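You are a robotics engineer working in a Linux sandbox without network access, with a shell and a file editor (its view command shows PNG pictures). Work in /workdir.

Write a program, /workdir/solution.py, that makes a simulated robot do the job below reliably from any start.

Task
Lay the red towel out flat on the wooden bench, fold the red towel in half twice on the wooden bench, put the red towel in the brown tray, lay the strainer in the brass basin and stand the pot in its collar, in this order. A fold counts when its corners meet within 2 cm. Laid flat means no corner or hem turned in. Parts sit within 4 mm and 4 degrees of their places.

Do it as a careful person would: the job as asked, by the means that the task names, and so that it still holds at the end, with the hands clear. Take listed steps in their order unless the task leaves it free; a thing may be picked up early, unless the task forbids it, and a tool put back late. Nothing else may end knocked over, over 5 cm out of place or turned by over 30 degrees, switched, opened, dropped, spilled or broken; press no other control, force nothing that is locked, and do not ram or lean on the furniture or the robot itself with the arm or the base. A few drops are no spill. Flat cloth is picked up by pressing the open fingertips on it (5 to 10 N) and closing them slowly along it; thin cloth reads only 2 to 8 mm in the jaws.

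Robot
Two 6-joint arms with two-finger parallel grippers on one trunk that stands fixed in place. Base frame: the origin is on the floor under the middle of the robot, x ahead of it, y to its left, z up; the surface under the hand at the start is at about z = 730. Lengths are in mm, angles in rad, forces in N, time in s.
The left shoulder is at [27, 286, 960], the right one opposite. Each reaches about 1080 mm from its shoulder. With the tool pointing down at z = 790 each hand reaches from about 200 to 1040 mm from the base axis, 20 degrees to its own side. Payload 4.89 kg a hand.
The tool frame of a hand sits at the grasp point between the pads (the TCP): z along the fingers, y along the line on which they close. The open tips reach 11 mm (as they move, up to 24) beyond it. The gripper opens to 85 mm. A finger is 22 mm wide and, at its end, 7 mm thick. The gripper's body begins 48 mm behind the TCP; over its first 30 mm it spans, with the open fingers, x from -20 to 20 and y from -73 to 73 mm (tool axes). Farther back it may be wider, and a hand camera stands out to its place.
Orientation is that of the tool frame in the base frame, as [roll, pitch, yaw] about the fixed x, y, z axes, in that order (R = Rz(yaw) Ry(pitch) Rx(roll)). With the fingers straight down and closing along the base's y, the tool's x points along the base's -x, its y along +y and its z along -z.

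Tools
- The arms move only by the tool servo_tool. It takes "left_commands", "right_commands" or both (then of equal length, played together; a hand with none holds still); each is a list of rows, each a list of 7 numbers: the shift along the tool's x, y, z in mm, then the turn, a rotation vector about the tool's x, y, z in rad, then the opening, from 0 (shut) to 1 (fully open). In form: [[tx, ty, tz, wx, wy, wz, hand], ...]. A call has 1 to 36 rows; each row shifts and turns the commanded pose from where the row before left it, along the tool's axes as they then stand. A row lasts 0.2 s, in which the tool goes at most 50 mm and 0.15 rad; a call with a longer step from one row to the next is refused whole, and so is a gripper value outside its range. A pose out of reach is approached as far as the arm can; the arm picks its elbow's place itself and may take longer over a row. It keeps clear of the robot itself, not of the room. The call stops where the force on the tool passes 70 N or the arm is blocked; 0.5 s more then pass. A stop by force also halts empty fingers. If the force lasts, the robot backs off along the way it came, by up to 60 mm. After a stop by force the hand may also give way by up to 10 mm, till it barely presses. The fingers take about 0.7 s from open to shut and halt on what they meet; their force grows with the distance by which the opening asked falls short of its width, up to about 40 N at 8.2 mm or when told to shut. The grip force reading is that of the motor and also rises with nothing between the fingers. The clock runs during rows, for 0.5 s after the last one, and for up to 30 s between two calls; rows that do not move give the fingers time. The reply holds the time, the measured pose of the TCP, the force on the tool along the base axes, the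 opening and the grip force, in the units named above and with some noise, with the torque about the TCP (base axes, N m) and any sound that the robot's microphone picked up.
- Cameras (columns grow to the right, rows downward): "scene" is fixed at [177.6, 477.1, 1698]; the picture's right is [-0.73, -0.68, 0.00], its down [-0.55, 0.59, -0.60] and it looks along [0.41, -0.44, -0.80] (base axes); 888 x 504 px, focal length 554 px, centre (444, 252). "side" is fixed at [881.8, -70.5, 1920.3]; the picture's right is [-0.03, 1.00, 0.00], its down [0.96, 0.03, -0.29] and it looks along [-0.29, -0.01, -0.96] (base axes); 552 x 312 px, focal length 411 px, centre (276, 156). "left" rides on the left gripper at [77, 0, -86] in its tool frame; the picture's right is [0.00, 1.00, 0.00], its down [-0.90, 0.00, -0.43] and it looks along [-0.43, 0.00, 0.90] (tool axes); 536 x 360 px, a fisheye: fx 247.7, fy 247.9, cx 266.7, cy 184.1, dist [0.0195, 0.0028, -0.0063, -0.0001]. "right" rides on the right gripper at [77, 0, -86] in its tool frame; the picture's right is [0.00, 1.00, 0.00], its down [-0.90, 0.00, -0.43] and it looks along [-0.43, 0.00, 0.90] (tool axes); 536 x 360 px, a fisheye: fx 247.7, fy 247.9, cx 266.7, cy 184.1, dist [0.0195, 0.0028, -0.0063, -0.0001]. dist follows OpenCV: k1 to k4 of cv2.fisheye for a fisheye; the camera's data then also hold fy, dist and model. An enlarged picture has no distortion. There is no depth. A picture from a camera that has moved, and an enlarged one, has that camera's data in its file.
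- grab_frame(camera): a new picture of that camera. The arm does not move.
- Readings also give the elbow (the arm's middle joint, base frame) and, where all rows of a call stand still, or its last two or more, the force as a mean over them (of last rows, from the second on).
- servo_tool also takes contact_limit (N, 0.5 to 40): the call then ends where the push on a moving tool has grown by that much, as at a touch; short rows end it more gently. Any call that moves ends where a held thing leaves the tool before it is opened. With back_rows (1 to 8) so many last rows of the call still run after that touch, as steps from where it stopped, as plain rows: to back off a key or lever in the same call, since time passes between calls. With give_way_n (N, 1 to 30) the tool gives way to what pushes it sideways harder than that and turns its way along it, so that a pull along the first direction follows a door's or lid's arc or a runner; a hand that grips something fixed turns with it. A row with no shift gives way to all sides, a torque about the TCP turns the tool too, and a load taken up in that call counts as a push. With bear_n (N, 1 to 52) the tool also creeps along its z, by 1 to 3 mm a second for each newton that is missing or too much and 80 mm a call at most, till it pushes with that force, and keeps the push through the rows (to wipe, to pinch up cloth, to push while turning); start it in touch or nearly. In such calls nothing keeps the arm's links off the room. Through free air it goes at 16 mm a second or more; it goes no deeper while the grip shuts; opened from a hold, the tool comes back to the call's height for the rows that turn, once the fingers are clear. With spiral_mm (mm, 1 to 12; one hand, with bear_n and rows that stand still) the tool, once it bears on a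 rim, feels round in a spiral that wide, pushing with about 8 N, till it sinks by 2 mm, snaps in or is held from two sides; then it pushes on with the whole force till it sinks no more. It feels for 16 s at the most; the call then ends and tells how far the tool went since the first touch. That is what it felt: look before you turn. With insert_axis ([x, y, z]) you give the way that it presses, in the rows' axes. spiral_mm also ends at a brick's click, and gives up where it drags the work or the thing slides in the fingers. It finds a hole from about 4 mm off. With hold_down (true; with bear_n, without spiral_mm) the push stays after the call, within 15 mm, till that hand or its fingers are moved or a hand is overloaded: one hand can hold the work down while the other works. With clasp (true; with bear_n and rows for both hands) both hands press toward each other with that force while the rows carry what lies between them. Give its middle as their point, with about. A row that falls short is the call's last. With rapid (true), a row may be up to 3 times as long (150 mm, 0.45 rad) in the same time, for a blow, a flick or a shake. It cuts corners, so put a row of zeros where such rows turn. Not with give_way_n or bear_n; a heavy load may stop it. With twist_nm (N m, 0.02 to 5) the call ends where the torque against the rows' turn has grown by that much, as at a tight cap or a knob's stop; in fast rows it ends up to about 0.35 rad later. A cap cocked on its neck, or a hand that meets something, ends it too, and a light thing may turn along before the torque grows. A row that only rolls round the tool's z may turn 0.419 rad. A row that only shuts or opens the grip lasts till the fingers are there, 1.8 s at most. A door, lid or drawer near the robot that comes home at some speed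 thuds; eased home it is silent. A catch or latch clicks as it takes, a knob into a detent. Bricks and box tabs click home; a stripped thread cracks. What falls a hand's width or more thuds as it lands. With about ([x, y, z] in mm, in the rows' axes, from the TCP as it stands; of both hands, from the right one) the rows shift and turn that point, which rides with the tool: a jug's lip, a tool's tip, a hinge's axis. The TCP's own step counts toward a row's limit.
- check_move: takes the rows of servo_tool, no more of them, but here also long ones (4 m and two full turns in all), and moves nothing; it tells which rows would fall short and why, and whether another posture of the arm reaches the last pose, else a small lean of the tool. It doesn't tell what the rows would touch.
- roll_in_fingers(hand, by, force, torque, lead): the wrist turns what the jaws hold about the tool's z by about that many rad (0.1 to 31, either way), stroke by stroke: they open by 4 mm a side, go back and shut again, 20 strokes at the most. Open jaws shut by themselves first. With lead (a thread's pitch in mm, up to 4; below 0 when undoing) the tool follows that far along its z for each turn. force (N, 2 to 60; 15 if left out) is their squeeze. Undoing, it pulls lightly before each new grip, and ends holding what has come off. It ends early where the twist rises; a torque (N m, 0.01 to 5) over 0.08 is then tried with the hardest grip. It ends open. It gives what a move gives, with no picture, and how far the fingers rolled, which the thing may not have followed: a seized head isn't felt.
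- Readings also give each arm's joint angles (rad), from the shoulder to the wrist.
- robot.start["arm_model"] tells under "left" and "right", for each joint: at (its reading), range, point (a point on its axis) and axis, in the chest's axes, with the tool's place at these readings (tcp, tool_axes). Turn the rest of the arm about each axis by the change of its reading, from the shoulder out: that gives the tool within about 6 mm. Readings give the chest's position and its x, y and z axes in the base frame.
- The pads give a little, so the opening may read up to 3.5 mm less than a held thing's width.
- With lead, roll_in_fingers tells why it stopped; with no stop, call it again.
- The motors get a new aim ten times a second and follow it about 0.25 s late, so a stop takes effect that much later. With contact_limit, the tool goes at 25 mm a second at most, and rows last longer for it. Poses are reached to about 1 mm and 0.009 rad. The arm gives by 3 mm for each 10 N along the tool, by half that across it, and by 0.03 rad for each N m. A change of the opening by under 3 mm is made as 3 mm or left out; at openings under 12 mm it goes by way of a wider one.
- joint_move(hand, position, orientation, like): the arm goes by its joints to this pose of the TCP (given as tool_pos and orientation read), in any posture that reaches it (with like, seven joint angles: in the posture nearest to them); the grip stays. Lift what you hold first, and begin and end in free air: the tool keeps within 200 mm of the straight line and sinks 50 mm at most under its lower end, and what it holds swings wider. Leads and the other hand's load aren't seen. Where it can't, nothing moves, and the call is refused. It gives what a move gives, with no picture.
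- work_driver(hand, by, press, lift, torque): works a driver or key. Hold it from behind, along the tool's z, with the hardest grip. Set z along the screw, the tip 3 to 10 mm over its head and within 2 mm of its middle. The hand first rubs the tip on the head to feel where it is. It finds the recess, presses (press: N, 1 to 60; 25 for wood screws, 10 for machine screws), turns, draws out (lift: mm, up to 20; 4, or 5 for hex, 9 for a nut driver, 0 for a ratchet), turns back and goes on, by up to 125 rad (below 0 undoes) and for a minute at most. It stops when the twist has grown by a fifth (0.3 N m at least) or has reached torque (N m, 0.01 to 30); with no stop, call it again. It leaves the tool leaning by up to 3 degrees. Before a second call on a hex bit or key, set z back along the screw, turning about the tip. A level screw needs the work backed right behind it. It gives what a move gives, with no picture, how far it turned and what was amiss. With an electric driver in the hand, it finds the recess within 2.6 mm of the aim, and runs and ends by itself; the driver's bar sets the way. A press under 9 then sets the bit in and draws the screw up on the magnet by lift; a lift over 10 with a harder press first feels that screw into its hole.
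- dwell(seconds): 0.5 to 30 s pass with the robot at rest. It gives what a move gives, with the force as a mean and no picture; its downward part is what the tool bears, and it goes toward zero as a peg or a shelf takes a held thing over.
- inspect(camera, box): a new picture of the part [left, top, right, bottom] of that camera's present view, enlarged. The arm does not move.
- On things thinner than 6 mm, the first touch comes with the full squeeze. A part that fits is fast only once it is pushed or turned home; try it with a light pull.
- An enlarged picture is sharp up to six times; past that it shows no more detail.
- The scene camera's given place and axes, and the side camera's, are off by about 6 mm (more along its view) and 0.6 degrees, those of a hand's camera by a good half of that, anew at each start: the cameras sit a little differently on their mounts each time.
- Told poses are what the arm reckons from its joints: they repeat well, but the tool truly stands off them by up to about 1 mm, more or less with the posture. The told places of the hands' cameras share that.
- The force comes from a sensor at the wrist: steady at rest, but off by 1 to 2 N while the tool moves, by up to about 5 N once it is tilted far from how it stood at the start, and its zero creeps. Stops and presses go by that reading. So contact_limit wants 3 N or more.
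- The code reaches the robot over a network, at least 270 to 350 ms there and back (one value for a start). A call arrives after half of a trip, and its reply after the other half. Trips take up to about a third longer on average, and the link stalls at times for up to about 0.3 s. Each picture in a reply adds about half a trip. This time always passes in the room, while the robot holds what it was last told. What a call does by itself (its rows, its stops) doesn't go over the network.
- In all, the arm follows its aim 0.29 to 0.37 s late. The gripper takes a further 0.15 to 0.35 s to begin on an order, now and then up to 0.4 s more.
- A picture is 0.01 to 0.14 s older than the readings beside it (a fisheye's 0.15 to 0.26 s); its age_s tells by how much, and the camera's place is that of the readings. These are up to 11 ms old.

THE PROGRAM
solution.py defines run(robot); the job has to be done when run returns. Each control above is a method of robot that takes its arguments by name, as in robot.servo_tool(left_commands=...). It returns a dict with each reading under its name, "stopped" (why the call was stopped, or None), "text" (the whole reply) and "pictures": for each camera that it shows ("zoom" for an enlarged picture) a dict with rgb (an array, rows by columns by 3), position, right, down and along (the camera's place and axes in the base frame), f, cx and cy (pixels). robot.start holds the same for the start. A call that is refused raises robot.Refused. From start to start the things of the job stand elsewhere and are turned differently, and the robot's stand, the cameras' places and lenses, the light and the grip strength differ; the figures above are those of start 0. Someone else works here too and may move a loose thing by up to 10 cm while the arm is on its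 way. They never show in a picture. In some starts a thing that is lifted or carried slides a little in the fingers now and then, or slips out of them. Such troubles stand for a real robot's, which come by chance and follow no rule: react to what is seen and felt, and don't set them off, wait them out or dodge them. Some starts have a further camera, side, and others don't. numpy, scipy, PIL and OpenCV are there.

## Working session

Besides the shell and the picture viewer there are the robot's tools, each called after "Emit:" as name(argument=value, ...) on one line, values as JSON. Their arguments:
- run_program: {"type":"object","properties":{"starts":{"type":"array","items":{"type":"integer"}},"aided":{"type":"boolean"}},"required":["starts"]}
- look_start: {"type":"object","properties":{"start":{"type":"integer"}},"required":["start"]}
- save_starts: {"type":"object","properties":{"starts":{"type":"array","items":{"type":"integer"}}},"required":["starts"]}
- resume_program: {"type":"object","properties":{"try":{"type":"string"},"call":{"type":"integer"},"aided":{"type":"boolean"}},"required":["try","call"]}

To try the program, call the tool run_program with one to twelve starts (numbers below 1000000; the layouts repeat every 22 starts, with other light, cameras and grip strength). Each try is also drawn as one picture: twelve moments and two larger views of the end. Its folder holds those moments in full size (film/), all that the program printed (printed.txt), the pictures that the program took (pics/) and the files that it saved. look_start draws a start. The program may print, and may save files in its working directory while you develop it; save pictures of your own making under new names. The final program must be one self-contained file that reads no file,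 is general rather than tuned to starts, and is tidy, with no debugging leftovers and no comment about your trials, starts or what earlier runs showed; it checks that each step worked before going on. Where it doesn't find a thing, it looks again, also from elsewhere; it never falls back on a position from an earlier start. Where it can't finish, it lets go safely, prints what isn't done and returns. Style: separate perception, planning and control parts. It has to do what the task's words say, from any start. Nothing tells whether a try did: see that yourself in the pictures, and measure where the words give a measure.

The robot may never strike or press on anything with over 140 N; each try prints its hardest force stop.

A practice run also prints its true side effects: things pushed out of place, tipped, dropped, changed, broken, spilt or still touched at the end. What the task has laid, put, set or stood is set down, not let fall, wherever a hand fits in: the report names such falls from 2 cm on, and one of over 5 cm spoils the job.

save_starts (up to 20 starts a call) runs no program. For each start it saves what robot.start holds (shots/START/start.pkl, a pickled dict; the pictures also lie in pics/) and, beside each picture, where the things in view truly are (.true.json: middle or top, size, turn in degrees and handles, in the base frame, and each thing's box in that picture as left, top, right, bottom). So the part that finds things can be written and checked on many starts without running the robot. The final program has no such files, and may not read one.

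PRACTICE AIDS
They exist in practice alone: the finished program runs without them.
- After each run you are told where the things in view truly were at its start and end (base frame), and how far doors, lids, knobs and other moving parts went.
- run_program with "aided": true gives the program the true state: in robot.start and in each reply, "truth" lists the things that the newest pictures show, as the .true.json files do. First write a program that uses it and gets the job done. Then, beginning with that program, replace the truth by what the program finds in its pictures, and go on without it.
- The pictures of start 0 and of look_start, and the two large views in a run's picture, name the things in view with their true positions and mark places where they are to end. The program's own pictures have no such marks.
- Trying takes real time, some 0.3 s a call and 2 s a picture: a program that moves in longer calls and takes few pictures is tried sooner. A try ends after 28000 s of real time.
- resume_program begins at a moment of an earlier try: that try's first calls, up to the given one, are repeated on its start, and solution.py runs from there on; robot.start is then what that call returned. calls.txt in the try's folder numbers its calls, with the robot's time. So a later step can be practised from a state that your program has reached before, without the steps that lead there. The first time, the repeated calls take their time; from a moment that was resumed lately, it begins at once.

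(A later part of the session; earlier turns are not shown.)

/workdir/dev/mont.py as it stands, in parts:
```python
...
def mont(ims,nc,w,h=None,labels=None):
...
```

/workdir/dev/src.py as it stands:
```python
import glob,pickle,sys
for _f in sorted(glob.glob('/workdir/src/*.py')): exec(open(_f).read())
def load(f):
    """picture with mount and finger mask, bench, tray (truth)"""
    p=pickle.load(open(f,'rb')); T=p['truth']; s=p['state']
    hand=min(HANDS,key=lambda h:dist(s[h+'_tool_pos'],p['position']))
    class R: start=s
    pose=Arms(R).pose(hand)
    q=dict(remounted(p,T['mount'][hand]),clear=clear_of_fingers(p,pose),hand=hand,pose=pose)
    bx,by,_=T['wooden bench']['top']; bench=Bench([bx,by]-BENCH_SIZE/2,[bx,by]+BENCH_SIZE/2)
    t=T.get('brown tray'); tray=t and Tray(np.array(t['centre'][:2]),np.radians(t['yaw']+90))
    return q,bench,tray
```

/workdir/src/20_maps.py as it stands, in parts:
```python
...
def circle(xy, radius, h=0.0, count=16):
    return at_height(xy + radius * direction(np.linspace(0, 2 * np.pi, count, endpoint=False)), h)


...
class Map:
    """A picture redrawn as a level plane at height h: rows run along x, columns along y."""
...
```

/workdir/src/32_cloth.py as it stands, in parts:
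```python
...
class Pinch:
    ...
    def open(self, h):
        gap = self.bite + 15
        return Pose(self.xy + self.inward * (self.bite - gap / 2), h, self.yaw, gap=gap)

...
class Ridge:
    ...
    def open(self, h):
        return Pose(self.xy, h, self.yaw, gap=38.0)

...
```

```bash
cd /workdir && for s in 176 177 186 188 190; do echo $s; awk '/^== fold_again/{f=1} f{print} /^== stow/{n=NR} n&&NR>n+9{exit}' runs/097_start$s/log.txt | grep "t=\|!!" | sed 's/l \[[^]]*\] F\[[^]]*\] g[0-9.]* //; s/^ *\[[0-9]*\]//' | grep -v "g8[45]" | cut -c1-120; done; python3 - <<'EOF'
import glob,re
out=[]
for d in sorted(glob.glob('/workdir/runs/097_*')):
    L=open(d+'/log.txt').read().split('\n')
    for i,l in enumerate(L):
        if l.startswith('-- is_folded'):
            p=[x for x in L[:i] if x.startswith('pic')][-1].split(); out.append((l[14],f'{d}/p{int(p[1]):03d}_{p[2]}.pkl'))
open('/workdir/dev/folded.txt','w').write('\n'.join(' '.join(o) for o in out))
EOF
cat > dev/top.py <<'EOF'
# top.py cols hx hy scale files : top-down maps round the towel with true corners
exec(open('/workdir/dev/src.py').read())
sys.path.insert(0,'/workdir/dev'); from mont import mont
nc,hx,hy,k=map(float,sys.argv[1:5]); ims=[]; fs=sys.argv[5:]
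for f in fs:
    q,bench,tray=load(f); T=q['truth']['red towel']; c=np.array(T['centre'][:2]); v=Map(q,c-[hx,hy],c+[hx,hy],1/k,8); im=v.rgb[...,::-1].copy()
    for K in T['own_corners']:
        xy=K[:2]+(K[:2]-v.eye[:2])*(K[2]-738)/(v.eye[2]-K[2]); cv2.circle(im,tuple(((xy-v.low)*k)[::-1].astype(int).tolist()),2,(255,255,0),-1)
    ims.append(im)
cv2.imwrite('/workdir/dev/m.png',mont(ims,int(nc),ims[0].shape[1],labels=[f.split('/')[-2][9:]+' '+f.split('/')[-1][1:-4] for f in fs]))
EOF
python3 dev/top.py 4 105 135 1.4 $(grep "^2.*fold_again" dev/folded.txt | cut -d' ' -f2)
```

```text
176
 t=275.7 r [360.4, -289.9, 41.9] F[0.1, 3.1, -0.5] g3.3 
 t=283.8 r [390.7, 116.4, 36.6] F[0.4, -2.0, -0.6] g3.3 
 t=285.9 r [393.9, 172.8, 85.2] F[0.3, -2.2, -0.5] g24.4 
 t=303.8 r [385.1, -79.9, 133.7] F[0.0, 0.2, 0.9] g34.8 
 t=306.0 r [386.4, -79.4, 25.9] F[-0.2, 0.0, 7.4] g35.6 
 t=310.2 r [387.4, -62.4, 32.1] F[-0.2, 0.0, 0.3] g4.4 
 t=318.5 r [449.4, -503.9, 38.1] F[-0.2, 1.6, 0.7] g3.5 
 t=321.4 r [449.5, -521.0, 108.4] F[-0.3, 1.0, -0.1] g24.4 
177
 t=299.9 r [380.6, -335.8, 39.0] F[0.9, -2.1, -2.1] g33.9 
 t=303.0 r [380.7, -335.4, 42.6] F[1.0, -1.8, -1.8] g2.5 
 t=311.2 r [400.7, 51.2, 37.6] F[-0.6, 2.1, 0.8] g2.5 
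 t=313.3 r [402.9, 107.1, 87.0] F[-1.2, 2.1, 0.4] g23.5 
 t=329.1 r [405.9, -147.5, 132.2] F[-0.4, 0.4, -0.4] g35.3 
 t=331.3 r [407.0, -145.1, 26.0] F[-2.3, 1.7, 6.7] g36.1 
 t=335.2 r [407.0, -130.9, 31.4] F[-0.5, 0.4, -0.4] g1.7 
 t=343.1 r [440.2, -559.7, 37.9] F[0.7, 1.0, 0.6] g1.7 
 t=346.1 r [438.6, -577.4, 107.0] F[-0.3, 0.2, -1.5] g23.5 
186
 t=477.1 r [313.5, -343.9, 42.6] F[-2.3, -0.7, 0.2] g2.8 
 t=485.3 r [328.1, 73.1, 35.9] F[1.1, -0.3, 0.8] g2.8 
 t=487.3 r [330.3, 129.0, 84.2] F[0.6, -0.2, 0.7] g24.1 
 t=503.2 r [340.8, -135.0, 135.5] F[0.1, -0.9, 0.2] g35.3 
 t=505.4 r [341.9, -135.1, 25.7] F[-2.2, 0.8, 7.9] g36.1 
 t=508.7 r [340.6, -120.1, 31.8] F[0.0, -1.1, 0.6] g1.1 
 t=512.1 r [388.3, -262.1, 58.0] F[-1.8, -0.8, -1.0] g0.8 stopped in row 12 (right hand): the held thing left the tool; 
!! stow stopped in row 12 (right hand): the held thing left the tool; the commanded pose is now the measured one
 t=515.6 r [579.9, 157.7, 59.0] F[-0.3, 0.2, 0.5] g0.8 
188
 t=364.7 r [376.4, -398.5, 41.4] F[-3.3, 2.3, 1.6] g2.6 
 t=373.0 r [397.8, 7.2, 36.9] F[0.8, -2.5, 2.5] g2.6 
 t=375.1 r [400.4, 63.5, 86.1] F[0.6, -2.4, 2.2] g24.4 
 t=389.9 r [405.2, -196.6, 133.3] F[0.4, 0.2, -0.3] g35.3 
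 t=392.2 r [405.1, -195.9, 26.0] F[-0.7, 0.2, 8.0] g35.6 
 t=395.6 r [404.7, -179.9, 30.8] F[0.0, 0.1, -0.6] g5.0 
 t=403.7 r [443.9, -612.4, 39.7] F[-0.6, 1.7, 0.2] g4.3 
 t=406.2 r [442.8, -629.3, 108.6] F[-0.5, 1.0, -0.4] g23.8 
190
 t=350.3 r [279.0, -454.5, 42.6] F[-0.7, -0.8, -1.0] g2.3 
 t=358.5 r [306.7, -59.9, 36.8] F[-0.4, 1.0, 0.2] g2.3 
 t=360.4 r [310.2, -2.7, 85.2] F[-1.4, 0.8, -0.1] g24.4 
 t=372.7 r [257.2, -240.6, 127.3] F[0.2, -0.3, -0.1] g56.0 
 t=374.8 r [258.4, -240.6, 22.7] F[1.6, 1.5, 7.3] g57.7 
 t=378.1 r [277.0, -226.1, 32.3] F[-0.2, 0.1, -0.3] g3.5 
 t=386.2 r [580.9, -57.8, 241.3] F[-0.6, -1.0, -0.5] g3.5 
 t=388.9 r [580.6, -276.6, 31.5] F[-0.5, -0.1, 1.1] g3.5 
 t=391.0 r [580.2, -315.8, 94.2] F[-0.3, -0.5, -1.0] g23.5 
 t=400.9 
 t=404.8 
 t=412.9 
 t=415.9 
 t=417.8 
 t=426.3 r [581.9, -216.2, 131.4] F[0.1, -0.2, -0.2] g59.2 
 t=428.5 r [585.1, -217.9, 21.8] F[-1.1, -1.0, 4.1] g56.3 
 t=433.2 r [572.3, -190.5, 31.5] F[-0.3, -0.3, -0.1] g2.3 
 t=434.6 r [571.6, -190.6, 113.0] F[-0.6, 0.1, -0.8] g2.3 
 t=438.3 r [641.3, -157.4, 357.9] F[-0.9, -1.3, -1.9] g2.3 
 t=442.6 r [639.5, -214.6, 356.2] F[-0.9, 0.5, -1.6] g2.3 stopped in row 17 (right hand): the force on the tool changed 
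 t=444.9 r [507.6, -206.5, 311.7] F[-0.3, -0.7, -1.3] g2.3 
 t=447.4 r [617.5, -207.7, 131.6] F[-0.1, 0.2, -1.0] g2.3 
 t=451.0 r [470.6, -202.1, 30.7] F[-0.2, -0.1, 1.9] g2.3 
 t=452.9 r [449.9, -234.5, 93.0] F[-0.8, -0.8, -0.7] g23.5 
 t=458.4 r [504.8, -729.0, 289.3] F[-0.9, 0.1, 0.1] g83.2 
 t=464.8 r [664.8, -51.4, 128.5] F[0.0, -0.4, 0.3] g58.9 
 t=467.6 r [664.8, -50.4, 21.0] F[-0.8, -0.3, 2.5] g56.3 
 t=471.8 r [636.5, -47.3, 30.4] F[-0.6, -0.1, -0.3] g2.3 
 t=473.1 r [636.4, -47.5, 113.6] F[-0.1, -0.2, -0.9] g2.3 
 t=477.5 r [638.5, -124.7, 361.9] F[-0.2, -0.9, -2.0] g2.3 
 t=480.8 r [637.6, -163.3, 361.0] F[0.0, 1.6, -0.5] g2.3 stopped in row 12 (left hand): the force on the tool changed by
 t=482.9 r [519.5, -155.1, 336.9] F[0.1, -0.1, -0.6] g2.3 
 t=485.6 r [627.3, -155.6, 157.3] F[0.2, -0.6, -0.8] g2.3 
 t=489.2 r [455.4, -152.0, 30.4] F[-0.4, -1.2, 0.1] g2.3 
 t=491.2 r [424.3, -175.4, 92.5] F[-1.2, -1.0, -0.7] g24.1 
 t=497.1 r [503.3, -728.7, 291.0] F[-0.1, -0.2, -0.2] g82.9 
 t=505.5 r [504.1, -727.1, 291.3] F[-0.3, -0.1, 0.0] g82.9 
 t=508.4 r [503.1, -727.9, 290.3] F[-0.2, 0.2, -0.3] g82.9 
 t=517.0 r [503.1, -728.2, 290.1] F[-0.4, -0.3, -0.2] g82.9 
 t=519.9 r [503.0, -728.2, 291.2] F[-0.4, 0.4, -0.2] g82.9 
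 t=526.1 r [716.9, -164.9, 127.0] F[-0.1, -0.3, 0.1] g57.7 
 t=528.3 r [718.8, -165.8, 20.8] F[-0.6, -0.5, 2.6] g57.7 
 t=531.7 r [699.7, -142.2, 30.7] F[0.1, -0.2, -0.2] g2.0 
 t=533.0 r [700.0, -142.2, 113.9] F[-0.2, 0.2, -0.9] g2.0 
 t=536.9 r [533.9, -138.4, 365.1] F[-0.7, -0.3, -1.3] g2.0 
 t=540.3 r [643.6, -137.9, 184.1] F[-0.3, -1.3, -0.8] g2.0 
 t=544.5 r [442.9, -134.1, 29.9] F[-0.7, -1.2, 0.2] g2.0 
 t=546.4 r [419.0, -164.6, 92.4] F[-0.9, -1.1, -0.6] g24.1 
 t=627.7 r [571.5, -126.2, 135.5] F[-0.5, -0.3, 0.3] g38.0 
 t=629.9 r [571.4, -128.0, 24.3] F[-0.6, -0.3, 4.5] g38.0 
 t=639.6 r [570.8, -128.2, 30.6] F[-0.4, 0.1, -0.6] g2.3 
 t=647.7 r [207.3, -453.9, 114.2] F[0.6, 0.9, -0.7] g2.3 
 t=651.8 r [378.6, -452.2, 53.1] F[0.4, 0.7, -0.4] g2.3 
 t=653.7 r [417.2, -454.9, 116.5] F[0.7, 0.3, -0.5] g24.4 
 t=666.9 r [283.3, -454.2, 42.5] F[-0.7, 1.2, 2.4] g2.3 
 t=675.1 r [305.2, -65.6, 34.4] F[-1.3, 1.0, 0.9] g2.3 
 t=677.1 r [309.1, -9.3, 82.6] F[-1.3, 0.9, 0.4] g24.4 
 t=691.4 r [309.7, -260.2, 133.8] F[0.2, -0.4, 0.5] g35.1 
 t=693.7 r [308.6, -259.3, 26.3] F[-2.9, 1.6, 13.9] g35.7 
 t=697.0 r [309.2, -244.5, 33.8] F[-0.1, -0.8, -0.4] g2.0 
 t=699.0 r [324.3, -282.8, 49.4] F[-0.1, 0.2, -0.2] g2.0 right hand out of reach, approached as far as the arm can: row 
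!! stow a pose was out of reach
```

View /workdir/dev/m.png

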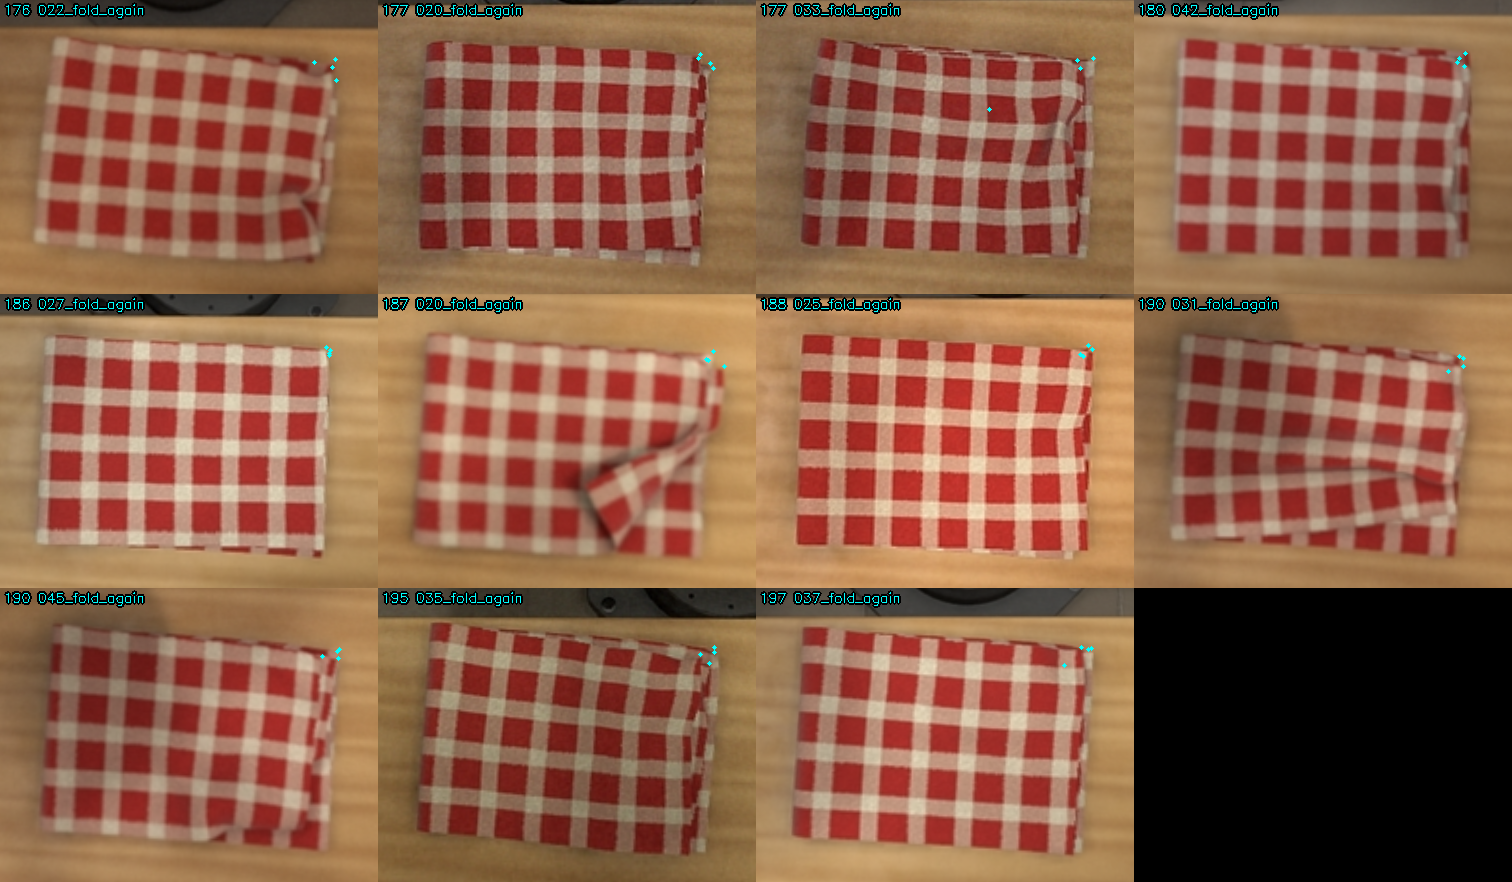

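```bash
cd /workdir; wc -l src/*; cat src/10_geometry.py src/20_maps.py src/21_bench.py
```

```text
  118 src/10_geometry.py
  105 src/20_maps.py
   68 src/21_bench.py
  228 src/22_towel.py
  168 src/24_brass.py
   86 src/30_reach.py
  290 src/32_cloth.py
   85 src/34_stack.py
   91 src/40_control.py
   32 src/42_eyes.py
   51 src/44_scene.py
  203 src/50_towel.py
  155 src/60_brass.py
   19 src/70_run.py
 1699 total
"""Lay the towel flat, fold it twice, put it in the tray, then stack the basin, strainer and pot.

The parts, in order: geometry, perception, planning, control, the job.
Lengths are in mm and angles in rad; a height named h is counted from the bench top.
"""
from dataclasses import dataclass, replace
from functools import partial
from itertools import combinations, permutations, product

import cv2
import numpy as np
from scipy import ndimage, optimize
from scipy.spatial.transform import Rotation

BENCH_Z = 730.0
BENCH_SIZE = np.array([820.0, 1220.0])
LONG, SHORT = 400.0, 300.0

HANDS = ('left', 'right')
SIDE = {'left': 1, 'right': -1}
OTHER = {'left': 'right', 'right': 'left'}
FULL_GAP = 85.0
CAMERA_IN_TOOL = np.array([77.0, 0.0, -86.0])
TOOL_DOWN = np.diag([-1.0, 1.0, -1.0])


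class Trouble(Exception):
    """A step did not go as planned."""


# ---------------------------------------------------------------------------
# Geometry
# ---------------------------------------------------------------------------

def unit(v):
    v = np.asarray(v, float)
    return v / np.maximum(np.linalg.norm(v, axis=-1, keepdims=True), 1e-9)


def dist(a, b):
    return float(np.linalg.norm(np.subtract(a, b)))


def perp(v):
    return np.array([-v[1], v[0]])


def heading(v):
    return float(np.arctan2(v[1], v[0]))


def direction(angle):
    return np.stack([np.cos(angle), np.sin(angle)], -1)


def wrap(angle, period=2 * np.pi):
    return (angle + period / 2) % period - period / 2


def facing(v, toward):
    """v or its opposite, whichever agrees with toward."""
    return v if v @ toward >= 0 else -v


def swing(lean):
    """The rotation that swings a hanging axis toward the level vector lean, by its length."""
    return Rotation.from_rotvec([lean[1], -lean[0], 0]).as_matrix()


def tip_length(gap):
    """How far the fingertips reach beyond the tool's centre point at this opening."""
    return float(np.interp(gap, [20, 30, 40, 50, 60, 70, 85], [24, 23.2, 22.3, 20.8, 18.7, 16.1, 10.8]))


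@dataclass(frozen=True)
class Pose:
    """A hand, placed by the point between its fingertips. At yaw 0 it closes along y."""
    xy: np.ndarray
    h: float
    yaw: float = 0.0
    lean: tuple = (0.0, 0.0)
    gap: float = FULL_GAP
    squeeze: bool = False

    def but(self, **changes):
        return replace(self, **changes)

    def vector(self):
        return np.array([*self.xy, self.h, self.yaw, *self.lean, self.gap], float)

    def toward(self, goal, share):
        v = self.vector() + share * (goal.vector() - self.vector())
        return Pose(v[:2], v[2], v[3], v[4:6], v[6], goal.squeeze)

    def axes(self):
        return swing(self.lean) @ Rotation.from_euler('z', self.yaw).as_matrix() @ TOOL_DOWN

    def with_axes(self, axes):
        lean = unit(axes[:2, 2]) * np.arccos(np.clip(-axes[2, 2], -1, 1))
        yaw = heading((swing(-lean) @ axes @ TOOL_DOWN)[:2, 0])
        return self.but(yaw=self.yaw + wrap(yaw - self.yaw), lean=lean)

    def tipped(self, lean):
        return self.with_axes(swing(lean) @ self.axes())

    def shifted(self, by):
        return self.but(xy=self.xy + by[:2], h=self.h + by[2])

    def backed(self, by):
        return self.shifted(-by * self.axes()[:, 2])

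    def tcp(self):
        return np.array([*self.xy, BENCH_Z + self.h]) - tip_length(self.gap) * self.axes()[:, 2]

    def camera(self):
        return self.tcp() + self.axes() @ CAMERA_IN_TOOL


# ---------------------------------------------------------------------------
# Perception: pictures and maps
# ---------------------------------------------------------------------------

def project(picture, points):
    """Column and row of base-frame points in a picture."""
    ray = np.asarray(points, float) - picture['position']
    x, y, z = (ray @ picture[axis] for axis in ('right', 'down', 'along'))
    if picture.get('model') == 'fisheye':
        radius = np.hypot(x, y) + 1e-9
        angle = np.arctan2(radius, z)
        scale = angle * np.polyval([*picture['dist'][::-1], 1], np.minimum(angle, 1.5) ** 2) / radius
    else:
        scale = 1 / np.maximum(z, 1e-3)
    return np.stack([picture['cx'] + picture['f'] * scale * x,
                     picture['cy'] + picture.get('fy', picture['f']) * scale * y], -1)


def remounted(picture, mount):
    """The picture with its camera shifted and turned, both in the camera's own axes."""
    axes = np.array([picture['right'], picture['down'], picture['along']]).T
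    right, down, along = (axes @ Rotation.from_rotvec(mount[3:]).as_matrix()).T
    return dict(picture, position=picture['position'] + axes @ mount[:3], right=right, down=down, along=along)


def clear_of_fingers(picture, pose):
    """The pixels of a hand camera's picture that its own gripper does not hide."""
    clear = np.ones(picture['rgb'].shape[:2], np.uint8)
    pad, tip = pose.gap / 2, tip_length(pose.gap)
    for box in (((-14, pad - 3, tip + 3), (14, pad + 11, tip - 22)),
                ((-16, pad - 3, tip - 16), (16, pad + 20, tip - 45)),
                ((-23, pad - 9, tip - 38), (23, pad + 36, -45)),
                ((-23, 0, -45), (23, 75, -60))):
        points = np.stack(np.meshgrid(*np.linspace(*box, 4).T), -1).reshape(-1, 3)
        for side in (1, -1):
            pixels = project(picture, pose.tcp() + points * [1, side, 1] @ pose.axes().T)
            cv2.fillConvexPoly(clear, cv2.convexHull(np.clip(pixels, -2e4, 2e4).astype(np.int32)), 0)
    return clear


def sees(picture, pixels):
    clear = picture.get('clear', np.ones(picture['rgb'].shape[:2], np.uint8))
    return ndimage.map_coordinates(clear, np.moveaxis(pixels[..., ::-1], -1, 0), order=0) > 0


def circle(xy, radius, h=0.0, count=16):
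    return at_height(xy + radius * direction(np.linspace(0, 2 * np.pi, count, endpoint=False)), h)


def at_height(xy, h):
    xy = np.asarray(xy, float)
    return np.concatenate([xy, np.full_like(xy[..., :1], BENCH_Z + h)], -1)


def colour_layers(rgb, blur=1.0):
    """Brightness, redness and yellowness as logarithms, so that the light only shifts them."""
    log = np.log(cv2.GaussianBlur(rgb.astype(np.float32), (0, 0), blur) + 4)
    return log[..., 1], log[..., 0] - log[..., 1], log[..., 1] - log[..., 2]


class Map:
    """A picture redrawn as a level plane at height h: rows run along x, columns along y."""

    def __init__(self, picture, low, high, res=1.0, h=2.0):
        self.low, self.res, self.h, self.eye = np.array(low, float), res, h, np.array(picture['position'])
        self.xy = np.stack(np.meshgrid(*(np.arange(a, b, res) for a, b in zip(low, high)), indexing='ij'), -1)
        pixel = project(picture, at_height(self.xy, h)).astype(np.float32)
        self.seen = sees(picture, pixel)
        self.rgb = cv2.remap(picture['rgb'], pixel, None, cv2.INTER_LINEAR, borderMode=cv2.BORDER_REPLICATE)
        self.light, self.red, self.yellow = colour_layers(self.rgb)

    def place(self, cell):
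        return self.low + np.asarray(cell, float) * self.res

    def raised(self, xy, h):
        """Where a point of the map truly is if it lies at this height."""
        return xy + (self.eye[:2] - xy) * (h - self.h) / (self.eye[2] - BENCH_Z - self.h)

    def sample(self, layer, xy):
        cell = np.moveaxis((np.asarray(xy) - self.low) / self.res, -1, 0)
        return ndimage.map_coordinates(layer, cell, order=1, mode='nearest')

    def morph(self, mask, operation, radius):
        size = 2 * int(round(radius / self.res)) + 1
        disc = cv2.getStructuringElement(cv2.MORPH_ELLIPSE, (size, size))
        return cv2.morphologyEx(mask.astype(np.uint8), operation, disc) > 0

    def blur(self, layer, radius):
        return cv2.GaussianBlur(layer.astype(np.float32), (0, 0), radius / self.res)

    def wood(self):
        """Brightness, redness and yellowness of the bench top, which fills most of the map."""
        bare = self.seen & (self.yellow > np.percentile(self.yellow[self.seen], 75) - 0.1)
        return [np.median(layer[bare]) for layer in (self.light, self.red, self.yellow)]

    def best_match(self, mask, clearance):
        """How well, up to 1, and where a shape fits the mask. clearance tells how far points are outside it."""
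        steps = np.arange(-200, 201, self.res)
        outside = clearance(np.stack(np.meshgrid(steps, steps, indexing='ij'), -1))
        body, rim, round_it = outside < 0, abs(outside + 6) < 6, abs(outside - 7) < 6
        kernel = 0.25 * body / body.sum() + 0.25 * rim / rim.sum() - 0.5 * round_it / round_it.sum()
        score = cv2.filter2D((2 * mask.astype(np.float32) - 1) * self.seen, -1, kernel, borderType=cv2.BORDER_CONSTANT)
        return score.max(), self.place(np.unravel_index(np.argmax(score), score.shape))


# ---------------------------------------------------------------------------
# Perception: the bench and the tray
# ---------------------------------------------------------------------------

@dataclass
class Bench:
    low: np.ndarray
    high: np.ndarray


def find_bench(picture):
    """The bench by its near left corner: wood within it, floor beyond. None if that is not in view."""
    view = Map(picture, picture['position'][:2] - 400, picture['position'][:2] + 400, res=4.0, h=0.0)
    warmth = view.red + view.yellow + 0.3 * view.light
    levels = np.percentile(warmth[view.seen], [15, 90])
    wood = np.sign(warmth - levels.mean()) * view.seen
    within = np.cumsum(np.cumsum(wood[::-1], 0)[::-1], 1)
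    cell = np.unravel_index(np.argmax(within), within.shape)
    if 2 * within[cell] - wood.sum() < 0.6 * view.seen.sum() or not 5 < min(cell) <= max(cell) < len(wood) - 5:
        return None
    low = view.place(cell) + [10, -10 - BENCH_SIZE[1]]
    return Bench(low, low + BENCH_SIZE)


@dataclass
class Tray:
    xy: np.ndarray
    yaw: float
    SIZE = np.array([222.0, 282.0])
    RIM, FLOOR = 22.0, 5.0

    def axes(self):
        return direction(self.yaw + np.array([0, np.pi / 2]))

    def place(self, local):
        return self.xy + np.asarray(local) @ self.axes()

    def local(self, xy):
        return (xy - self.xy) @ self.axes().T

    def clearance(self, xy):
        """How far these points are outside the tray."""
        return (abs(self.local(xy)) - self.SIZE / 2).max(-1)

    def outline(self, margin):
        corners = (self.SIZE / 2 + margin) * [[-1, -1], [-1, 1], [1, 1], [1, -1]]
        return self.place(np.vstack([np.linspace(corners[k - 1], corners[k], 50)[4:-4] for k in range(4)]))


def find_tray(picture, bench):
    """The tray as a dark oblong, then exactly by the edge of its still darker rim."""
    view = Map(picture, bench.low - 30, bench.high, res=2.0, h=Tray.RIM)
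    light, _, yellow = view.wood()
    dark = (light - view.light) + 3 * (yellow - view.yellow) > 0.9
    matches = {yaw: view.best_match(dark, Tray(np.zeros(2), yaw).clearance) for yaw in np.arange(-0.8, 0.8, 0.02)}
    yaw = max(matches, key=lambda yaw: matches[yaw][0])
    score, xy = matches[yaw]
    if score < 0.5:
        return None

    def edge(state):
        inner, outer = (view.sample(view.light, Tray(state[:2], state[2]).outline(margin)) for margin in (-3, 3))
        return np.mean(inner - outer)

    best = optimize.brute(edge, np.c_[[*xy, yaw]] + np.outer([12, 12, 0.05], [-1, 1]), Ns=11)
    return Tray(best[:2], best[2])
```

```bash
cd /workdir; cat src/22_towel.py src/30_reach.py
```

```text
# ---------------------------------------------------------------------------
# Perception: the towel
# ---------------------------------------------------------------------------

def towel_mask(view, tray):
    """The red checks and the pale stripes round them, or None where there are none."""
    light, red, yellow = view.wood()
    checks = view.morph(view.seen & (view.red > red + 0.42) & (view.yellow < yellow - 0.17), cv2.MORPH_OPEN, 2)
    stripes = view.morph(checks, cv2.MORPH_CLOSE, 12) & ~checks
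    if checks.sum() * view.res ** 2 < 1000 or not stripes.any():
        return None
    unlike_wood = yellow - view.yellow + 0.3 * np.maximum(view.red - red - 0.1, 0)
    mask = (unlike_wood > 0.6 * np.median(unlike_wood[stripes])) & view.seen
    # Glare on the bench and the tray's floor are pale too, but less pink, and the floor is darker than the cloth by it.
    glow, pink = view.light + view.red - light - red, view.red - view.yellow - red + yellow
    cloth_glow = view.blur(glow * checks, 12) / (view.blur(checks, 12) + 1e-6)
    by_pink = view.morph(view.morph(pink > 0.18, cv2.MORPH_CLOSE, 8), cv2.MORPH_DILATE, 3)
    mask &= np.where(tray.clearance(view.xy) < 5, (glow > cloth_glow - 0.14) | (pink > 0.33), (glow > -1.2) & by_pink)
    mask = checks | (mask & view.morph(checks, cv2.MORPH_DILATE, 24))
    mask = view.morph(view.morph(mask, cv2.MORPH_OPEN, 1), cv2.MORPH_CLOSE, 3)
    labels, count = ndimage.label(view.morph(ndimage.binary_fill_holes(mask), cv2.MORPH_OPEN, 2))
    return labels == 1 + np.argmax(ndimage.sum(checks, labels, range(1, count + 1)))


@dataclass(eq=False)
class Tip:
    """A point of the outline that juts out. hems: how well each of its sides follows the weave."""
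    index: int
    xy: np.ndarray
    sides: np.ndarray
    hems: np.ndarray

    @property
    def inward(self):
        return unit(self.sides.sum(0))

    @property
    def angle(self):
        return float(np.arccos(np.clip(self.sides[0] @ self.sides[1], -1, 1)))

    @property
    def cornerness(self):
        return float(self.hems.mean() * np.exp(-((self.angle - np.pi / 2) / 0.45) ** 2))


class Towel:
    """The towel as seen from above. The outline has a point for each mm."""

    def __init__(self, view, mask):
        self.view, self.mask = view, mask
        self.share = mask.sum() * view.res ** 2 / (LONG * SHORT)
        self.middle = view.xy[mask].mean(0)
        self.whole = not (mask & ~ndimage.binary_erosion(view.seen, iterations=3, border_value=1)).any()
        rings = cv2.findContours(mask.astype(np.uint8), cv2.RETR_EXTERNAL, cv2.CHAIN_APPROX_NONE)[0]
        ring = ndimage.gaussian_filter1d(view.place(max(rings, key=len)[:, 0, ::-1]), 1.5, axis=0, mode='wrap')
        ring = np.vstack([ring, ring[:1]])
        run = np.r_[0, np.cumsum(np.linalg.norm(np.diff(ring, axis=0), axis=1))]
        self.outline = np.stack([np.interp(np.arange(0, run[-1]), run, axis) for axis in ring.T], 1)
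        along_x, along_y = np.gradient(view.red)
        slope = (along_x + 1j * along_y) * view.morph(mask, cv2.MORPH_ERODE, 3)
        self.contrast = np.abs(slope) ** 2
        self.weave = self.contrast * np.exp(4j * np.angle(slope))
        self.tips = self.find_tips()

    def follows_weave(self, points, way):
        """1 where the checks at these points run along way or across it, -1 where on the bias."""
        weave = self.view.sample(self.weave, points).sum() / (self.view.sample(self.contrast, points).sum() + 1e-9)
        return float((weave * np.exp(-4j * heading(way))).real)

    def axes(self):
        """The two ways in which the checks run, the one nearer to x first."""
        return direction(np.angle(self.weave.sum()) / 4 + np.array([0, np.pi / 2]))

    def size(self):
        return np.ptp(np.percentile(self.outline @ self.axes().T, [4, 96], axis=0), axis=0)

    def diagonals(self):
        """The ways out to the corners of an oblong outline, by [low or high end] of each of the axes."""
        return unit(np.array(list(product((-1, 1), repeat=2))) @ self.axes()).reshape(2, 2, 2)

    def corners(self):
        reach = self.diagonals() @ self.outline.T
        weights = np.exp(2 * (reach - reach.max(-1, keepdims=True)))
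        return weights @ self.outline / weights.sum(-1, keepdims=True)

    def find_tips(self):
        ring = self.outline @ [1, 1j]
        bend = np.mean([np.angle((np.roll(ring, -k) - ring) * np.conj(ring - np.roll(ring, k))) for k in (12, 28)], 0)
        tips = []
        for index in np.flatnonzero((bend == ndimage.maximum_filter1d(bend, 41, mode='wrap')) & (bend > 0.5)):
            sides, hems = [], []
            for sign in (-1, 1):
                points = self.outline[(index + sign * np.arange(5, 40)) % len(ring)]
                way = unit(points[-8:].mean(0) - points[:8].mean(0))
                sides.append(way)
                hems.append(self.follows_weave(points[:, None] + np.outer(np.arange(4, 18), sign * perp(way)), way))
            tips.append(Tip(index, self.outline[index], np.array(sides), np.array(hems)))
        return tips


class Checks:
    """The grid of checks that fits the towel's upper face; it may bend like a polynomial of this degree."""
    PITCH = 33.5

    def __init__(self, towel, degree):
        self.towel, view = towel, towel.view
        self.xy, self.red, body, self.inner = (layer[::3, ::3] for layer in (
            view.xy, view.red, *(view.morph(towel.mask, cv2.MORPH_ERODE, rim) for rim in (3, 1 + 7 * degree))))
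        self.counts, self.strength = map(np.array, zip(*(self.count(way, degree) for way in towel.axes())))
        redness = np.cos(2 * np.pi * self.counts).min(0)
        checks, stripes = body & (redness > 0.45), body & (redness < -0.45)
        is_red = self.red > (np.median(self.red[checks]) + np.percentile(self.red[stripes], 70)) / 2
        self.sure, self.amiss = checks | stripes, (checks & ~is_red) | (stripes & is_red)

    def count(self, way, degree):
        """The running number of checks along way, and how strongly the picture shows them."""
        inner, turn = self.inner, 2j * np.pi
        red = (self.red - self.red[inner].mean()) * inner
        x, y = np.moveaxis((self.xy - self.towel.middle) / 200, -1, 0)
        warps = np.stack([x ** i * y ** j for i in range(degree + 1) for j in range(degree + 1 - i)][1:], -1)
        count = self.xy @ way / self.PITCH
        wave = ndimage.gaussian_filter(red * np.exp(-turn * count), 5) * inner
        steps = np.concatenate([(np.roll(wave, 1, axis) * wave.conj())[inner] for axis in (0, 1)])
        terms = np.concatenate([(np.roll(warps, 1, axis) - warps)[inner] for axis in (0, 1)])
        fit = np.linalg.lstsq(terms * abs(steps)[:, None], np.angle(steps) * abs(steps), rcond=None)[0]
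        count += warps @ fit / (2 * np.pi)
        wave = red * np.exp(-turn * count)
        ripple = np.angle(ndimage.gaussian_filter(wave, 7) / wave.sum()) if degree > 1 else 0
        return count + (np.angle(wave.sum()) + ripple) / (2 * np.pi), abs(wave.sum()) / abs(red).sum()

    def at(self, xy):
        view = self.towel.view
        return np.array([view.sample(counts, view.low + (xy - view.low) / 3) for counts in self.counts])

    def disorder(self, xy=(0, 0), radius=np.inf):
        """The share of the face, within radius of xy, that breaks the grid: another layer shows there."""
        near = np.linalg.norm(self.xy - xy, axis=-1) < radius
        return self.amiss[near].sum() / (self.sure[near].sum() + 1)


@dataclass
class Flap:
    """A place of the outline beyond which depth mm of cloth are missing: turned in, over or under."""
    xy: np.ndarray
    outward: np.ndarray
    depth: float


class Sheet:
    """A towel that lies mostly open. Counting its checks tells which part of the cloth each outline point is."""
    CHECKS = np.array([8.82, 12.32])
    HEM_PHASE = np.array([0.28, 0.19])
    SIZE = CHECKS * Checks.PITCH
    CORNERS = SIZE * [[0, 0], [0, 1], [1, 1], [1, 0]]

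    def __init__(self, towel):
        self.towel, self.checks = towel, Checks(towel, 3)
        counts = self.checks.at(towel.outline)
        short_first = np.argsort(np.ptp(counts, axis=1))
        self.axes = towel.axes()[short_first]
        self.cloth = Checks.PITCH * np.stack(list(map(self.from_hem, counts[short_first], self.CHECKS, self.HEM_PHASE)), 1)
        self.regular = self.checks.strength.min() > 0.33 and all(np.ptp(self.cloth, axis=0) < self.SIZE + 35)
        self.flaps = self.find_flaps()
        self.missing = sum(flap.depth for flap in self.flaps)
        self.worst = max((flap.depth for flap in self.flaps), default=0.0)

    @staticmethod
    def from_hem(counts, total, phase):
        """The counts from the place where the first hem must be, whichever way round the pattern lies."""
        hems = (np.floor(counts.min()) + np.arange(-5, 4)[:, None] + [phase, -(phase + total) % 1]).reshape(-1, 1)
        beyond = np.maximum(hems - counts, counts - hems - total)
        on_hem = np.maximum((abs(beyond) < 0.07).sum(1) - 60, 0)
        off_centre = abs(hems[:, 0] + total / 2 - counts.mean())
        return counts - hems[np.argmax(on_hem - (beyond > 0.12).sum(1) - off_centre)]

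    def flap_at(self, place):
        """The cloth that is missing between the outline and this place on the towel's rim."""
        nearest = np.argmin(np.linalg.norm(self.cloth - place, axis=1))
        depth = -cv2.pointPolygonTest(self.cloth.astype(np.float32), tuple(map(float, place)), True)
        normal = np.trunc(2.001 * (place / self.SIZE - 0.5))
        outward = unit(max(depth, 0) * unit(place - self.cloth[nearest]) + 6 * normal)
        rounding = np.interp(np.linalg.norm(self.CORNERS - place, axis=1).min(), [0, 25], [5, 0])
        return Flap(self.towel.outline[nearest], outward @ self.axes, depth - rounding)

    def find_flaps(self):
        rim = np.vstack([np.linspace(self.CORNERS[k - 1], self.CORNERS[k], 30, endpoint=False) for k in range(4)])
        flaps = []
        for flap in sorted(map(self.flap_at, rim), key=lambda flap: -flap.depth):
            if flap.depth > 7.5 and all(dist(flap.xy, other.xy) > max(45, other.depth) for other in flaps):
                flaps.append(flap)
        return flaps

    def flaps_on_top(self):
        """Those that may lie on top: at the far hem, which lands first, only those that break the grid of checks."""
        return [flap for flap in self.flaps
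                if flap.outward[0] < 0.3 or self.checks.disorder(flap.xy, flap.depth + 12) > 0.06]


def read_sheet(towel):
    sheet = Sheet(towel) if towel.share > 0.72 else None
    return sheet if sheet and sheet.regular else None


def middle_line(towel, axis):
    """The two ends of the line that has as many checks before it as behind it, along this axis of the towel."""
    counts = Checks(towel, 2).at(towel.outline)
    counts -= np.percentile(counts, [10, 90], axis=1).mean(0)[:, None]
    return towel.outline[[np.argmin(abs(counts[axis]) + (side * counts[1 - axis] < 0)) for side in (-1, 1)]]


def is_folded(towel, times):
    """Whether the towel has the size that so many folds give it, and one even layer on top."""
    excess = np.sort(towel.size()) - [SHORT / 2, LONG / times]
    return all(abs(excess - 5) < 22) and towel.share * 2 ** times > 0.85 and Checks(towel, 1).disorder() < 0.04 * times


def corner_heights(from_left, from_right, parallax):
    """How high the corners stand, by two views in which each mm of height shifts them by parallax along y."""
    shift = (from_right.corners() - from_left.corners())[..., 1]
    return (shift - shift.min()) / parallax


def find_towel(picture, bench, tray, res=1.0):
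    view = Map(picture, bench.low - [45, 0], bench.high - 3, res)
    mask = towel_mask(view, tray) if view.seen.any() else None
    return None if mask is None else Towel(view, mask)


# ---------------------------------------------------------------------------
# Planning: reach
# ---------------------------------------------------------------------------

def arm_base(hand):
    return np.array([60.0, 420.0 * SIDE[hand], 960.0])


def wrist_frame(hand, pose):
    """The wrist as seen from the arm's base, the way the arm points, and the wrist's middle axis."""
    along = pose.axes()[:, 2]
    wrist = pose.tcp() - 242 * along - arm_base(hand)
    out = direction(heading(wrist) + SIDE[hand] * np.arcsin(min(1.0, 134 / np.hypot(*wrist[:2]))))
    return wrist, out, unit(np.cross(along, [*perp(out), 0]))


def wrist_place(hand, pose):
    """How far out and how far up from the shoulder the forearm must end for this pose."""
    wrist, out, middle_axis = wrist_frame(hand, pose)
    end = wrist - 100 * middle_axis
    return end[:2] @ out, end[2]


def wrist_roll(hand, pose):
    """The angle of the arm's last joint."""
    _, out, middle_axis = wrist_frame(hand, pose)
    x, y, _ = middle_axis @ pose.axes()
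    rough = pose.yaw - heading(out)
    return rough + wrap(np.arctan2(-y, -x) - rough)


def stretch(hand, pose):
    return float(np.hypot(*wrist_place(hand, pose)))


def overreach(hand, pose):
    """1 where the pose is too far for the arm, -1 where it is too near, else 0."""
    return int(stretch(hand, pose) > 805) - int(wrist_place(hand, pose)[0] < 170)


def too_far(hand, xy):
    """By how many mm the upright hand falls short of this place on the bench."""
    return max(0.0, stretch(hand, Pose(xy, 0.0)) - 790)


def meets_shelf(pose, bench):
    """Whether the wrist would be as high and as far back as the shelf over the bench."""
    wrist = pose.tcp() - 242 * pose.axes()[:, 2]
    return bench is not None and wrist[2] > BENCH_Z + 610 and wrist[0] > bench.low[0] + 485


def within_reach(hand, pose, bench):
    """The same fingertip place, with the hand leant as little as brings it into reach."""
    out = unit(pose.xy - arm_base(hand)[:2])
    for _ in range(25):
        excess = int(meets_shelf(pose, bench)) or overreach(hand, pose)
        if not excess:
            break
        pose = pose.tipped(0.05 * excess * out)
    roll = wrist_roll(hand, pose)
    return pose.but(yaw=pose.yaw + np.clip(roll, -2.9, 2.9) - roll)


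def easy_yaw(hand, xy):
    """The yaw at which the wrist's last joint is in the middle of its range."""
    out = xy - arm_base(hand)[:2]
    return heading(out) + SIDE[hand] * 134 / np.linalg.norm(out)


def yaw_for(closing, near=0.0):
    """The yaw nearest to near at which the fingers close along this line."""
    return near + wrap(heading(closing) - np.pi / 2 - near, np.pi)


def untwisted(hand, poses):
    """The poses of one grip, all turned by the same half turns, so that the last joint has most room."""
    choices = [[pose.but(yaw=pose.yaw + turns * np.pi) for pose in poses] for turns in range(-2, 3)]
    return min(choices, key=lambda choice: max(abs(wrist_roll(hand, pose)) for pose in choice))


def eye_pose(xy, height, yaw=0.0, slant=0.0, lean=-0.12):
    """A pose whose camera is this high and sees xy that far ahead of straight down, past the fingers."""
    pose = Pose(np.zeros(2), 0.0, yaw, lean * direction(yaw))
    return pose.shifted(at_height(xy - height * np.tan(slant) * direction(yaw), height) - pose.camera())
```

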